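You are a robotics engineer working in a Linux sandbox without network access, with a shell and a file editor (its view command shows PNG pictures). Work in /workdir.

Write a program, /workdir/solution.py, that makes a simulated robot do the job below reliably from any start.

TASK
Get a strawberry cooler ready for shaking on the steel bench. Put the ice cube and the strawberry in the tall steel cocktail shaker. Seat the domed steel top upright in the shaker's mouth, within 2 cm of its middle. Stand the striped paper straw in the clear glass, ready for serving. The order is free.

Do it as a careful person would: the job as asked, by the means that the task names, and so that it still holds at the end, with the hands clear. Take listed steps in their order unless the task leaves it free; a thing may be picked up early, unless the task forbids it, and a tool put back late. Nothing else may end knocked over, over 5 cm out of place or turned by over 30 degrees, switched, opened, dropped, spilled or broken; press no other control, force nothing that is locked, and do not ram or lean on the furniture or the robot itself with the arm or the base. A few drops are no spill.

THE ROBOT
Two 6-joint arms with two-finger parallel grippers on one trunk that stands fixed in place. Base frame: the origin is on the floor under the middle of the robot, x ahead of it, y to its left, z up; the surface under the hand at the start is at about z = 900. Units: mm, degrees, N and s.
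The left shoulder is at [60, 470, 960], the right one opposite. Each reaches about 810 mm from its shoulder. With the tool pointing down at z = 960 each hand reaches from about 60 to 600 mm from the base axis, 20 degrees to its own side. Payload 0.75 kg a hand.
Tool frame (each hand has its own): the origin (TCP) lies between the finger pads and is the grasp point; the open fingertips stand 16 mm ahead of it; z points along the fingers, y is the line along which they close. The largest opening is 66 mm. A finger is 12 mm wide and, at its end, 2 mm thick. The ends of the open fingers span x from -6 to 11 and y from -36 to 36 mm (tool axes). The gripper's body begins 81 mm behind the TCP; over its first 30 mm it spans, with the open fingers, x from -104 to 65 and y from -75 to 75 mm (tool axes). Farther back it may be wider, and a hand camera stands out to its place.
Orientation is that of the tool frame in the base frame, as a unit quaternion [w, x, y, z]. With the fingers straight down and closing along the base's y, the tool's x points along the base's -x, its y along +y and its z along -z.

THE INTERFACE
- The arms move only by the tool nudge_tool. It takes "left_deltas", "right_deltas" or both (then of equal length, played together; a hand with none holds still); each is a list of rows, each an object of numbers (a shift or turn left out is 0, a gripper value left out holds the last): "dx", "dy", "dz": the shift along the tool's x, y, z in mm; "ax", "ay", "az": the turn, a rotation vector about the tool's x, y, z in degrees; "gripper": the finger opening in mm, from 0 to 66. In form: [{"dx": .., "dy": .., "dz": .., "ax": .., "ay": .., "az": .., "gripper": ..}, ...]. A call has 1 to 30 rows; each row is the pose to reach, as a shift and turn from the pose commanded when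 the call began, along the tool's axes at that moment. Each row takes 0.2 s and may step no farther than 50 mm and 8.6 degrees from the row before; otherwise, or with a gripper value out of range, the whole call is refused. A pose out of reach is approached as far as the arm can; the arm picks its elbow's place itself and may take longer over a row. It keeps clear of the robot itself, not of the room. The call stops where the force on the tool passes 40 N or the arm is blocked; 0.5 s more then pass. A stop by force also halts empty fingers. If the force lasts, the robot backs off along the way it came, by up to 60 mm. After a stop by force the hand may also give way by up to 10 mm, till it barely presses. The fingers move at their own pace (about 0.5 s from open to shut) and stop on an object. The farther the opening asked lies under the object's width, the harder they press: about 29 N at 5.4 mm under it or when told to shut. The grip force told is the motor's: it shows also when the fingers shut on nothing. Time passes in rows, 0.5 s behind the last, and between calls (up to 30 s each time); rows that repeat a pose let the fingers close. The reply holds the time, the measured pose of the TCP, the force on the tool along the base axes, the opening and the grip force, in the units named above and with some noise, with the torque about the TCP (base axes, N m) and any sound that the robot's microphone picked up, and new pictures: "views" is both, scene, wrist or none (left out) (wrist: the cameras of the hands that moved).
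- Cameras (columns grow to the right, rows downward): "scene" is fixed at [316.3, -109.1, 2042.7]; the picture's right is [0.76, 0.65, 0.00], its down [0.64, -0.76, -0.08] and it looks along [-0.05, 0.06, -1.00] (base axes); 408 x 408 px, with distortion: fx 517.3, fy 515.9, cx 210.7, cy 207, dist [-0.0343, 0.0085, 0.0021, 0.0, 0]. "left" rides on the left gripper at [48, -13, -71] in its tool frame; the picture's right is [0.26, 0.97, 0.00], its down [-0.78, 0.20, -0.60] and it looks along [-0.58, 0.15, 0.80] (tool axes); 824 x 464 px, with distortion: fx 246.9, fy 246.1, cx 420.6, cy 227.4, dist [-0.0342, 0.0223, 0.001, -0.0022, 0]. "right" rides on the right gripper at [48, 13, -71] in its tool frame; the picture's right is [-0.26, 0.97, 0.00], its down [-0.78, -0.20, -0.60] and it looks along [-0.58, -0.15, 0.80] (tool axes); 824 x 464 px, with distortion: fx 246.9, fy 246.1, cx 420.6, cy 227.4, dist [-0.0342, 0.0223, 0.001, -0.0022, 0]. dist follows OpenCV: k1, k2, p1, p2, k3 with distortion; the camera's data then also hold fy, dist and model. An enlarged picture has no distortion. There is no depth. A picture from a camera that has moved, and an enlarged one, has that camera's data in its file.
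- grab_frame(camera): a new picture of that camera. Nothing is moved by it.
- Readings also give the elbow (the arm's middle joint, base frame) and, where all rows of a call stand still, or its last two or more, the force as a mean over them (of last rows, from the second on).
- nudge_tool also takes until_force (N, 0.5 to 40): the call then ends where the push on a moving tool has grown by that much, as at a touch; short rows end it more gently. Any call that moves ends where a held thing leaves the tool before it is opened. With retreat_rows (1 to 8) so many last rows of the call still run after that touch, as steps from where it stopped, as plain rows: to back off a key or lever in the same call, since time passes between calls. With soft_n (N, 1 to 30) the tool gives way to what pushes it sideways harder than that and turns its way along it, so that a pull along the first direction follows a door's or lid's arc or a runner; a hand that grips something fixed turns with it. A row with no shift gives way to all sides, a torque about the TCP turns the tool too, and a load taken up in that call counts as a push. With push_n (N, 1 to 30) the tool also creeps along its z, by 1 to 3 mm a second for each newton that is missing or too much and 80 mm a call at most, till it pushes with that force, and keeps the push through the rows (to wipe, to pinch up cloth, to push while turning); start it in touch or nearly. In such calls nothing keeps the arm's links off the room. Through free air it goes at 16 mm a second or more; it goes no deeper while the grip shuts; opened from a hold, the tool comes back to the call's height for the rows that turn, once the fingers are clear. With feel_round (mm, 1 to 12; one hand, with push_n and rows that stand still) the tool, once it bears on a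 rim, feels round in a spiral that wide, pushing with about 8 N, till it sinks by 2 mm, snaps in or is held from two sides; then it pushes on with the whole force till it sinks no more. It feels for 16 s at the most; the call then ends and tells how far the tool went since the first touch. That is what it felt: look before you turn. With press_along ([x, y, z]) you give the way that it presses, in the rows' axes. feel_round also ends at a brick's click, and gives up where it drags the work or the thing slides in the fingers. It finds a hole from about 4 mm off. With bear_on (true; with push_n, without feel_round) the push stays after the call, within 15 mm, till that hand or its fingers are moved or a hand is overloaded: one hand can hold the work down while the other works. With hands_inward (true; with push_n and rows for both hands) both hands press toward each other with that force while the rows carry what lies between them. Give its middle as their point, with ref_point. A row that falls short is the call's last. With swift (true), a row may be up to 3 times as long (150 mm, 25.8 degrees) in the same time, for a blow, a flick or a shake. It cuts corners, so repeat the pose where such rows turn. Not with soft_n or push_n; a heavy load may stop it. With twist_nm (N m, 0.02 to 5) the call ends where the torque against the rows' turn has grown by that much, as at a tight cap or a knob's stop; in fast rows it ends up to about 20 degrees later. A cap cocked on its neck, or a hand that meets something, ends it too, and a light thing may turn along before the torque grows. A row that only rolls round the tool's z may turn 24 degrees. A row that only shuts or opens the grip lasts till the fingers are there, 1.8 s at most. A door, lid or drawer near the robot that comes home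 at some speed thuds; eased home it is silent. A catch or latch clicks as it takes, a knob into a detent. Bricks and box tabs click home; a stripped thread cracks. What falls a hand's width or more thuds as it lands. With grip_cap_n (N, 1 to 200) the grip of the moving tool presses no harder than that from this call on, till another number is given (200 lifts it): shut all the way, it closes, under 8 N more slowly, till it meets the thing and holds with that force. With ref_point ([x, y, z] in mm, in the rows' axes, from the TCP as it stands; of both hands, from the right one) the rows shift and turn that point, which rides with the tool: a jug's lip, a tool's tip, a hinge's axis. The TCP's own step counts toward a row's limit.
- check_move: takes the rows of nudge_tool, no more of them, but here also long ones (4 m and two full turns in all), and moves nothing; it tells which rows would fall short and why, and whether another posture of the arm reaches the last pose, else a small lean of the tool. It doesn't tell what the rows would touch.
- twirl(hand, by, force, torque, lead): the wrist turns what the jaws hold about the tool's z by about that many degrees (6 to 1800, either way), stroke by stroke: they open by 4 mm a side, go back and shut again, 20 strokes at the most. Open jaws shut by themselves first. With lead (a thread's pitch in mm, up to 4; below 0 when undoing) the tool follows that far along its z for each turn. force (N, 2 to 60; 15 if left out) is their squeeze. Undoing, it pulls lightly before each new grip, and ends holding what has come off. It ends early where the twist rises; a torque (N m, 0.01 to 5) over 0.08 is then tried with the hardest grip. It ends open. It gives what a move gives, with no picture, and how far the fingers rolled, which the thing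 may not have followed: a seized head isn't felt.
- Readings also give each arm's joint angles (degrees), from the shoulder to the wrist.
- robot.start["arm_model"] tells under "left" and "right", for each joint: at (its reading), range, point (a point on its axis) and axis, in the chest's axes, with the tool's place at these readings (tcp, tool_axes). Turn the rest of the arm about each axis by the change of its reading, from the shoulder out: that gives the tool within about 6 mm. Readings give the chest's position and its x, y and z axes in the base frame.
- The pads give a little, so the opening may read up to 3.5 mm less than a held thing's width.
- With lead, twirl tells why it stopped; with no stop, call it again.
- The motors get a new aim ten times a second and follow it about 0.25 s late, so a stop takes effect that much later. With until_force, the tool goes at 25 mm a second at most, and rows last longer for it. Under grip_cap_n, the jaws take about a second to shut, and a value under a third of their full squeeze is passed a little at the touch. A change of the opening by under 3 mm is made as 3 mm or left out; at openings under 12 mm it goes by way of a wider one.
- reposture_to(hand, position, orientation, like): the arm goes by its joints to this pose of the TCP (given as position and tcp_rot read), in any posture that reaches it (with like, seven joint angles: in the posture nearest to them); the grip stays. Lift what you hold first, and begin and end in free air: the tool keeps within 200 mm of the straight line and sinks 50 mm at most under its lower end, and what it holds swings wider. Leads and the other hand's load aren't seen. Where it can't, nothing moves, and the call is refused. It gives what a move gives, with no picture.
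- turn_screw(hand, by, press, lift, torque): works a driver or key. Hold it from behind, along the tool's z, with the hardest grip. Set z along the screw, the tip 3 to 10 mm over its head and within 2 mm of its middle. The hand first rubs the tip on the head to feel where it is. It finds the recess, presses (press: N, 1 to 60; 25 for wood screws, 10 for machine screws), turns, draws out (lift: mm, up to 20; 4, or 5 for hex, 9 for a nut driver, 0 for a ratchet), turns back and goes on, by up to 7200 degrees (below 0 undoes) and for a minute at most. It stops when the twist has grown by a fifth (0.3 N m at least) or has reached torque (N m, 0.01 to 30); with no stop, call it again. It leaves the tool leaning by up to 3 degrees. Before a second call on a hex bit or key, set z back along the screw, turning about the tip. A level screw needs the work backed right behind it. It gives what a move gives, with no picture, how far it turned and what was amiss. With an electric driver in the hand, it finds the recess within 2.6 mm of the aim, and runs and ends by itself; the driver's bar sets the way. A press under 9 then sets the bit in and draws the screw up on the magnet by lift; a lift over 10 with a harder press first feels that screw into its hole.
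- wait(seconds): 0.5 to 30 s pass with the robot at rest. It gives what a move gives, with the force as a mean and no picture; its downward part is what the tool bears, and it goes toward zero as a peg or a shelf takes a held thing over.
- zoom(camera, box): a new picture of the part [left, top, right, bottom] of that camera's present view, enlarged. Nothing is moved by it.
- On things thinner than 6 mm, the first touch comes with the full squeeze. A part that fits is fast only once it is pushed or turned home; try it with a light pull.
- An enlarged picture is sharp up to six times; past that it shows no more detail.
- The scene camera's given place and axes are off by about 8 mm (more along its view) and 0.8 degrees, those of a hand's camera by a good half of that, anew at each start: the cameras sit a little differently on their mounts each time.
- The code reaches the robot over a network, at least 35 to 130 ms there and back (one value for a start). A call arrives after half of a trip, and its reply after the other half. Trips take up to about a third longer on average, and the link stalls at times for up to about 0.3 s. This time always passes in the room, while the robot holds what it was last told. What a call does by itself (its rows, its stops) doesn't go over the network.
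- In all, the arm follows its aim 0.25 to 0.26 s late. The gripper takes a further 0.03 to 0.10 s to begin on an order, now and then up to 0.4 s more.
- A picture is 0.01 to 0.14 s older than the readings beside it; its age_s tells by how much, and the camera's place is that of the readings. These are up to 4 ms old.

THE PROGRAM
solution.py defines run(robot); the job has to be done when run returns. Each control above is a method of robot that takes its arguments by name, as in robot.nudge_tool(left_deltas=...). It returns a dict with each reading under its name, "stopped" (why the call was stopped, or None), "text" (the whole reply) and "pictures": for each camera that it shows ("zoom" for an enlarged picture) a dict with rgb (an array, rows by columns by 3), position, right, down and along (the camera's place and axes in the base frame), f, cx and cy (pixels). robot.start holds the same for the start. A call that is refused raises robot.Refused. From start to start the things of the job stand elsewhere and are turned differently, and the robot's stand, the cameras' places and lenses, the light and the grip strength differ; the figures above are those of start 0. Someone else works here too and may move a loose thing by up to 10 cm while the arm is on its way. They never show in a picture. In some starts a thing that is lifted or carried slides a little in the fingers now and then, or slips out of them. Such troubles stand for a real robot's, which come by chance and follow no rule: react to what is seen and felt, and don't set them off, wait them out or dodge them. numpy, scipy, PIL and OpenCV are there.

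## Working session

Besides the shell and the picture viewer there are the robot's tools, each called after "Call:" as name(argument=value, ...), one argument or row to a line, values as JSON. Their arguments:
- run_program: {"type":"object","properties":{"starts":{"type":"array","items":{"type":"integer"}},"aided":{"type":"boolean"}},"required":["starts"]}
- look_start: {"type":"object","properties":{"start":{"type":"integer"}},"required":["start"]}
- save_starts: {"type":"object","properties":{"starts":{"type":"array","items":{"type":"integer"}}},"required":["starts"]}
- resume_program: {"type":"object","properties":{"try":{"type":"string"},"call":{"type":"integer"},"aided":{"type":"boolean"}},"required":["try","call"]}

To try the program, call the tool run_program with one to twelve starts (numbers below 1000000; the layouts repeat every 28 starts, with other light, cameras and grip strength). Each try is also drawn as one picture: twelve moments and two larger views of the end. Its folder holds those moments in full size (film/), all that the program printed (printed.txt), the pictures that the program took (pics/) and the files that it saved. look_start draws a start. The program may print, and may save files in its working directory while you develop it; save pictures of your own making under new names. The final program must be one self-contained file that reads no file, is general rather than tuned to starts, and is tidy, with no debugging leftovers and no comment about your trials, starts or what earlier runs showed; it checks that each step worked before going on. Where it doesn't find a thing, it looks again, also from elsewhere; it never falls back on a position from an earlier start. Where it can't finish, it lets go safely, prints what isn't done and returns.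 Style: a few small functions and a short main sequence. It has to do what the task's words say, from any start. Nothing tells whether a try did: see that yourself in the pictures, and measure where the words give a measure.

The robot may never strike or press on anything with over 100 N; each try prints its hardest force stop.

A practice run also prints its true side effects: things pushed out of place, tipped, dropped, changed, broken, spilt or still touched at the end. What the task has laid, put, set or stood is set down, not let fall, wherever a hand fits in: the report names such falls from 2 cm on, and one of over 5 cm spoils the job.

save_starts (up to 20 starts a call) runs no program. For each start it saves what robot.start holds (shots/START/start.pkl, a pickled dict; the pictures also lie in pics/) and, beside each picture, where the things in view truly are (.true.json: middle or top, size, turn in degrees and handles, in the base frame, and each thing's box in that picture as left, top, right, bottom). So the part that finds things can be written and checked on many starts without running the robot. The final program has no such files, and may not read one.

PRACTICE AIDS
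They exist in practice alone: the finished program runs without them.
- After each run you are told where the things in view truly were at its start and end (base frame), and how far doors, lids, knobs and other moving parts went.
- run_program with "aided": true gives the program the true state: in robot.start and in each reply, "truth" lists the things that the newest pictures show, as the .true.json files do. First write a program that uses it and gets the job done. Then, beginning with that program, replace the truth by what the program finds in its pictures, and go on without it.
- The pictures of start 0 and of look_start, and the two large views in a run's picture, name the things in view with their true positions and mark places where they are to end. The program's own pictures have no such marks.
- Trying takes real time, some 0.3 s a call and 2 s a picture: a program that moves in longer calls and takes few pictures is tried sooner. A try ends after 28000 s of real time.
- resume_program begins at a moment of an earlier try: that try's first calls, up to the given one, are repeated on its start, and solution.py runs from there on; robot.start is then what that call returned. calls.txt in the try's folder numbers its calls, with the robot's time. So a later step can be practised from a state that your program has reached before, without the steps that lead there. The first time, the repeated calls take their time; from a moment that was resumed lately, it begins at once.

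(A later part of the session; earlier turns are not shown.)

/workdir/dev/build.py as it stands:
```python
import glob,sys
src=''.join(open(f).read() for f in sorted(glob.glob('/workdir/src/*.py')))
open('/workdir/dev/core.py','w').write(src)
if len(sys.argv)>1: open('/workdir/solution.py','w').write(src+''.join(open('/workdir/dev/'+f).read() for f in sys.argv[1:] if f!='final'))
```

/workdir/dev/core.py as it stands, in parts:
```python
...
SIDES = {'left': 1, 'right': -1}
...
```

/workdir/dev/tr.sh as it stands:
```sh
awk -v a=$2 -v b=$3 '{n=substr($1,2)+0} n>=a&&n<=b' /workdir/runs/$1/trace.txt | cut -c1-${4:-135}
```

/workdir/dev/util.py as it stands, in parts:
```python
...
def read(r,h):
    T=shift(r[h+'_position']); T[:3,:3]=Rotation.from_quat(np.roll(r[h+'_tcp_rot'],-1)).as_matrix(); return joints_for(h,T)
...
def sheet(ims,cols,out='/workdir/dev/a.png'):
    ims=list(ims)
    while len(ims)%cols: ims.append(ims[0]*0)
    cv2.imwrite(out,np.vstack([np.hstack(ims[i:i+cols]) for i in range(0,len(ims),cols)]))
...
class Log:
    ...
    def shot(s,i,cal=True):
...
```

```bash
cd /workdir && cat > dev/t.py <<'E'
from util import *
L=Log('026_start23')
for i,(k,kw,r) in list(enumerate(L.calls))[88:102]:
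    if 'left_deltas' in kw: print(i+1,len(kw['left_deltas']),r['left_position'],r['left_joint angles'],r['left_ft_force'],(r['stopped'] or '')[:16],(r['stopped'] or '')[150:])
for i,(k,kw,r) in enumerate(L.calls):
    if 'left_deltas' in kw and norm(r['left_ft_force'])>39: print(i+1,r['left_joint angles'],r['left_ft_force'])
for i,(k,kw,r) in list(enumerate(L.calls))[:36]:
    for h in SIDES:
        if h+'_deltas' in kw: print(h[0],r[h+'_joint angles'][3],end='; ')
E
python3 dev/t.py; cat dev/fake.py
```

```text
89 5 [583.6, -17.7, 1050.3] [44.2, 41.4, 0.0, 47.8, -8.4, 31.2, 8.5] [3.6, -3.7, -5.7]  
90 4 [583.5, -18.1, 1055.2] [44.2, 41.1, 0.0, 47.8, -8.3, 30.8, 8.7] [10.7, -11.7, -3.4]  
91 5 [582.8, -17.7, 1054.0] [44.2, 41.1, 0.0, 47.8, -7.9, 31.1, 8.3] [-4.3, 2.8, 3.0]  
93 3 [582.6, -17.9, 1054.0] [44.2, 41.1, 0.0, 47.8, -7.7, 31.1, 8.3] [-5.6, 5.3, -4.2]  
94 6 [584.6, -16.5, 1114.1] [44.1, 44.5, 0.0, 30.0, -6.5, 45.2, 6.4] [-25.4, 25.5, -13.5]  
95 3 [584.4, -16.7, 1114.0] [44.1, 44.5, 0.0, 30.0, -6.4, 45.2, 6.4] [-4.6, 4.5, -3.0]  
96 24 [581.0, -13.9, 1108.7] [44.1, 42.6, 0.0, 34.1, -6.5, 43.9, 6.5] [-24.6, 24.8, -12.6] stopped in row 5 sured one
97 24 [577.6, -10.1, 1114.0] [44.1, 41.3, 0.0, 35.2, -6.5, 44.3, 6.6] [-22.7, 22.1, -12.2] stopped in row 5 sured one
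98 24 [574.8, -7.8, 1111.0] [44.1, 39.9, 0.0, 38.1, -6.5, 43.3, 6.6] [-24.1, 23.4, -12.4] stopped in row 5 sured one
99 24 [569.9, -2.1, 1115.2] [44.1, 37.7, 0.0, 41.1, -6.5, 42.9, 6.6] [-21.1, 21.2, -10.6] stopped in row 5 sured one
100 23 [253.1, 404.0, 1165.4] [21.4, -32.3, 0.0, 99.5, -2.6, 102.1, 7.6] [8.8, -6.0, 10.4]  
200 [56.1, 29.4, 0.0, 81.9, -37.4, 52.6, 74.2] [13.7, -28.1, 25.7]
l 97.8; r 41.1; r 111.2; r 67.2; r 37.7; r 64.2; r 93.0; r 42.3; r 43.1; r 44.1; r 98.3; l 41.8; l 107.9; l 65.3; l 36.7; l 58.7; l 88.5; l 41.7; l 40.3; l 40.3; # kinematic dry run of the planner on all layouts (no vision)
from util import *
from t8 import LAY
class Fake:
    class Refused(Exception): pass
    def __init__(s,k):
        st=pickle.load(open(f'/workdir/shots/{k}/start.pkl','rb')); s.start=st; s.T={h:links(h,read(st,h))[1] for h in SIDES}; s.w=dict(left=66,right=66); s.t=0
    def nudge_tool(s,**kw):
        r=dict(stopped=None,text='')
        for h in SIDES:
            rows=kw.get(h+'_deltas',[]); prev=np.eye(4)
            assert len(rows)<=30
            for row in rows:
                d=step_to_pose(np.array([row.get(k,0) for k in('dx','dy','dz','ax','ay','az')],float)); assert strides(prev,d,50,8.6)<1; prev=d; s.t+=.2
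                if 'gripper' in row: s.w[h]=row['gripper'] or (45 if kw.get('grip_cap_n',200)>20 else 26)
            s.T[h]=s.T[h]@prev
            r.update({h+'_position':place(s.T[h]),h+'_tcp_rot':np.roll(Rotation.from_matrix(s.T[h][:3,:3]).as_quat(),1),h+'_grip_width':s.w[h],h+'_finger_force':2,h+'_ft_force':[0,0,0]})
        s.t+=.65; return r
class S:
    def __init__(s,p): s.pose=p; s.margin=.3; s.visible=3; s.score=.8
Arm.trail=lambda s,j:np.zeros((2,6)); Arm.look=lambda s,*a:None
Bench.confirm=lambda s,n,sh:S(s.things[n])
core.peek=lambda *a:None
Bench.review=lambda *a:True
core.pinpoint=lambda n,sh,g,*a:S(g); core.sight_straw=lambda sh,p:p[len(p)//2]; core.push_in=lambda a,t:(a.move(lifted(t,-10)),10)[1]
LOG=[]; _c=core.cheapest
def ch(o,w):
    o=list(o); c,v=min(o,key=lambda x:x[0])
    if 'arm' not in w and w!='to look':
        t=v[1][-1] if isinstance(v,tuple) else v@inv([a for a in B[0].arms if a.load][0].held)
        LOG.append('%s%s:%.0f(h%.0f l%.0f)'%(w.split()[-1][-5:],'L' if isinstance(v,tuple) and v[0].side=='left' else '',c,heading(t[:,2]),lean_of(t))+'e%.0f'%joints_for(v[0].side if isinstance(v,tuple) else [a for a in B[0].arms if a.load][0].side,t)[2]+('d%.0f'%(1042-apply(t,TIPS)[2]) if 'shaker' in w else ''))
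    elif w=='to look':
        if c>60: LOG.append('look!%.0f'%c)
    elif c>150: LOG.append('%s!%.0f'%(w.split()[-2][0],c))
    return _c(o,w)
core.cheapest=ch; B=[0]
def survey(b):
    B[0]=b; b.frame=frame_under(T0['straw'])
    LOG.append('%d shots'%len(list(b.look_round())))
    b.things=dict(T); b.lost=set(); LOG.append('[%.0fs]'%b.robot.t)
Bench.survey=survey
if __name__=='__main__':
  for k in map(int,sys.argv[1:]) if sys.argv[1:] else range(28):
    T0=T=LAY[k]; LOG.clear(); r=Fake(k)
    try: core.run(r)
    except Trouble as e: print(e)
    print(k,' '.join(LOG),'%.0fs'%r.t)
```

```bash
cd /workdir && cat > dev/t.py <<'E'
from util import *
import re
rows=[[],[],[]]
for s in (1,3,7,11,23,26):
    L=Log('026_start%d'%s); ids=[int(x) for x in re.findall(r'peek (\d+)',open('runs/026_start%d/trace.txt'%s).read())]
    for k in range(3):
        im=L.shot(ids[k]).rgb[...,::-1] if k<len(ids) else np.zeros((9,9,3),np.uint8); n=im.shape[0]
        rows[k].append(cv2.resize(im[n//5:-n//5,n//5:-n//5],(200,200),interpolation=cv2.INTER_AREA))
print(n)
sheet(sum(rows,[]),6)
E
python3 dev/t.py
```

```text
408
```

View /workdir/dev/a.png

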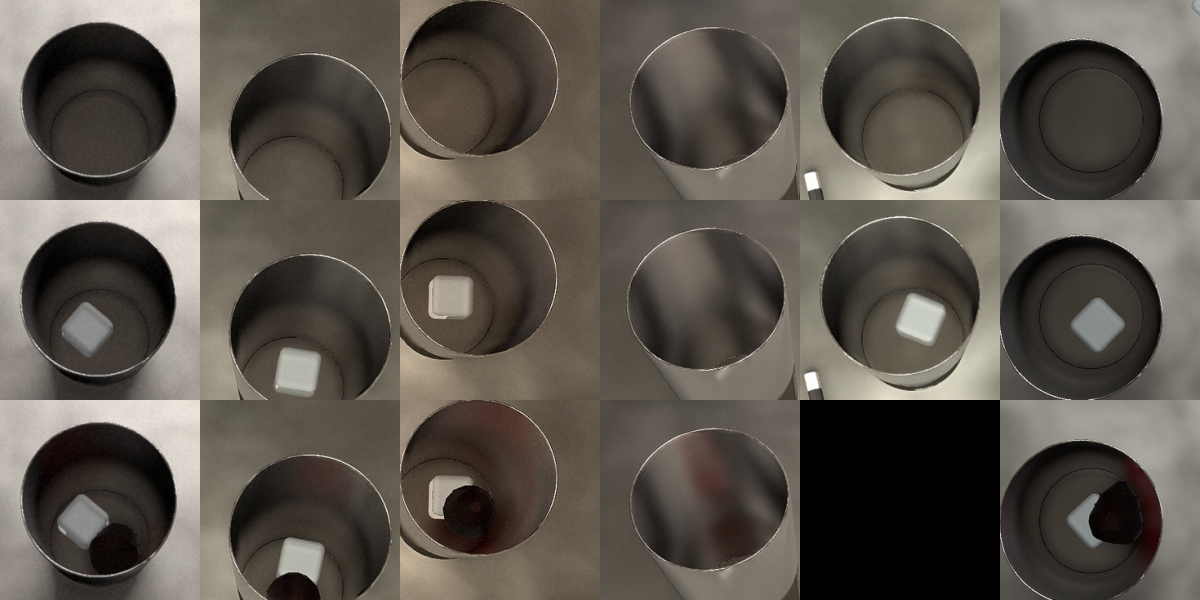

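```bash
cd /workdir && for s in 1 3 7 11 26; do echo == $s; grep -E "press|pinpoint top" runs/026_start$s/trace.txt | sed -E 's/press \[[^]]*\] h[-0-9]+ l([0-9]+)/p l\1/; s/ +/ /g' | cut -c1-125 | awk -v s=$s 's==1||/pinpoint/||1{print}' | awk '/pinpoint/{if(last)print last; last=""; print; next}{last=$0}' ; done; sh dev/tr.sh 026_start1 270 282
```

```text
== 1
[262 513s] pinpoint top [96, 98, 100] score 0.65 [ 430.6 -88. 1057.5] tilt [ 0.5 -0.6] err [ 0.2 1.3 -0. ] 1
[277 535s] p l35 off [ 2.2 0.2 21.1] [6.3, 9.0, 23.3] true [ 1. -1. 116.] tilts 2 0
[290 552s] pinpoint top [102, 104, 106] score 0.64 [ 430.3 -92.3 1057. ] tilt [1.2 2.9] err [ 1.5 0.8 -0.5] 4
[301 567s] pinpoint top [108, 110, 112] score 0.65 [ 421.5 -87.6 1059.2] tilt [ 0.3 -0. ] err [ 0.9 1.2 -0.3] 1
[309 579s] p l38 off [-0.4 -0.1 5.5] [14.6, 12.5, 9.3] true [ 0. 0. 108.] tilts 1 0
[321 595s] pinpoint top [114, 116, 118] score 0.61 [ 424.5 -89. 1031.8] tilt [-0.7 -0.3] err [ 1.1 0.5 -0.7] 1
== 3
[119 244s] pinpoint top [42, 44, 46] score 0.58 [ 421.3 -76.5 1059.7] tilt [-1.3 -0.1] err [0. 0.2 1.2] 1
[130 260s] p l34 off [ 1.6 1.2 11. ] [9.4, 8.3, 21.9] true [ 2. 1. 107.] tilts 1 1
[142 276s] pinpoint top [48, 50, 52] score 0.57 [ 421.2 -77.8 1031.6] tilt [ 0.3 -0.8] err [ 0.3 -0.7 0.1] 0
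== 7
[119 241s] pinpoint top [42, 44, 46] score 0.56 [ 614.6 -142.7 1059.8] tilt [ 0.5 -0.3] err [-0.3 2.1 1.3] 0
[127 253s] p l55 off [ 1.6 1.6 10.3] [12.6, 8.8, 16.1] true [ 1. 0. 107.] tilts 0 0
[139 269s] pinpoint top [48, 50, 52] score 0.59 [ 616.3 -143.5 1032.1] tilt [ 1. -0.2] err [0.8 1.4 0.6] 0
== 11
[113 244s] pinpoint top [42, 44, 46] score 0.58 [ 508.9 5.1 1056.9] tilt [ 0.7 -0.3] err [1.4 0.3 0.4] 0
[120 254s] p l60 off [0.9 0.1 6.5] [4.1, 2.6, 9.9] true [ -1. 0. 108.] tilts 1 0
[132 270s] pinpoint top [48, 50, 52] score 0.64 [ 509.6 7.4 1033.1] tilt [-1. -0.3] err [0.7 0.6 0.6] 1
== 26
[164 319s] pinpoint top [60, 62, 64] score 0.58 [ 535.5 -109.5 1057.2] tilt [ 1.2 -0. ] err [-0.3 -2. -0.3] 0
[179 341s] p l46 off [1.6 0.7 8.8] [12.3, 9.6, 19.1] true [ 1. 1. 107.] tilts 1 1
[191 356s] pinpoint top [66, 68, 70] score 0.60 [ 537.1 -110.5 1030.4] tilt [-0.5 -0.7] err [ 0.8 -2.5 -1.1] 0
[270 525s] move right [ 430.  -90. 1127.] h39 l35 off [-0.   0.7 -2.5] [-14.0, -13.5, -12.4]
[271 526s] press [ 430.  -90. 1123.] h39 l35 off [ 1.5 -0.8 -0.3] [16.4, 16.5, 8.5] true [  1.  -1. 117.] tilts 2 0
[272 528s] press [ 430.  -90. 1119.] h39 l35 off [ 0.3 -1.3  2.9] [16.0, 15.5, 8.6] true [  0.  -2. 117.] tilts 1 0
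[273 529s] press [ 430.  -90. 1115.] h39 l35 off [1.  0.1 5.7] [5.8, 5.0, 15.1] true [  1.  -1. 116.] tilts 2 0
[274 530s] press [ 430.  -90. 1111.] h39 l35 off [2.2 0.1 9.7] [2.1, 4.5, 14.3] true [  1.  -1. 116.] tilts 2 0
[275 532s] press [ 430.  -90. 1107.] h39 l35 off [ 2.   0.1 13.5] [9.0, 9.8, 21.7] true [  1.  -1. 116.] tilts 2 0
[276 533s] press [ 430.  -90. 1103.] h39 l35 off [ 1.7 -0.1 17.3] [7.7, 10.0, 22.9] true [  1.  -1. 116.] tilts 2 0
[277 535s] press [ 430.  -90. 1099.] h39 l35 off [ 2.2  0.2 21.1] [6.3, 9.0, 23.3] true [  1.  -1. 116.] tilts 2 0
[279 538s]   truth moved ice [429.0, -99.0, 916.0] [421.0, -99.0, 916.0] 90
[279 538s]   truth moved shaker [436.0, -89.0, 971.0] [427.0, -88.0, 971.0] 0
[279 538s]   truth moved strawberry [439.0, -77.0, 917.0] [431.0, -77.0, 917.0] 123
[279 538s] move right [ 431.  -91. 1140.] h39 l38 off [-0.5  0.9 -0.7] [-12.9, -13.7, -12.9]
[279 538s] plan to set down the top 0.12
[280 539s] travel right [ 430.  -90. 1148.] h49 l35 off [ 0.4 -0.   1.7] cost 12.82
[281 541s] move right [ 430.  -90. 1139.] h49 l35 off [ 1.4  0.2 -1.5] [17.3, 16.0, 10.1]
[281 541s] plan to look 8.94
[282 546s] travel left [ 390.  179. 1187.] h-81 l55 off [0.1 1.5 1.1] cost 9.62
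```

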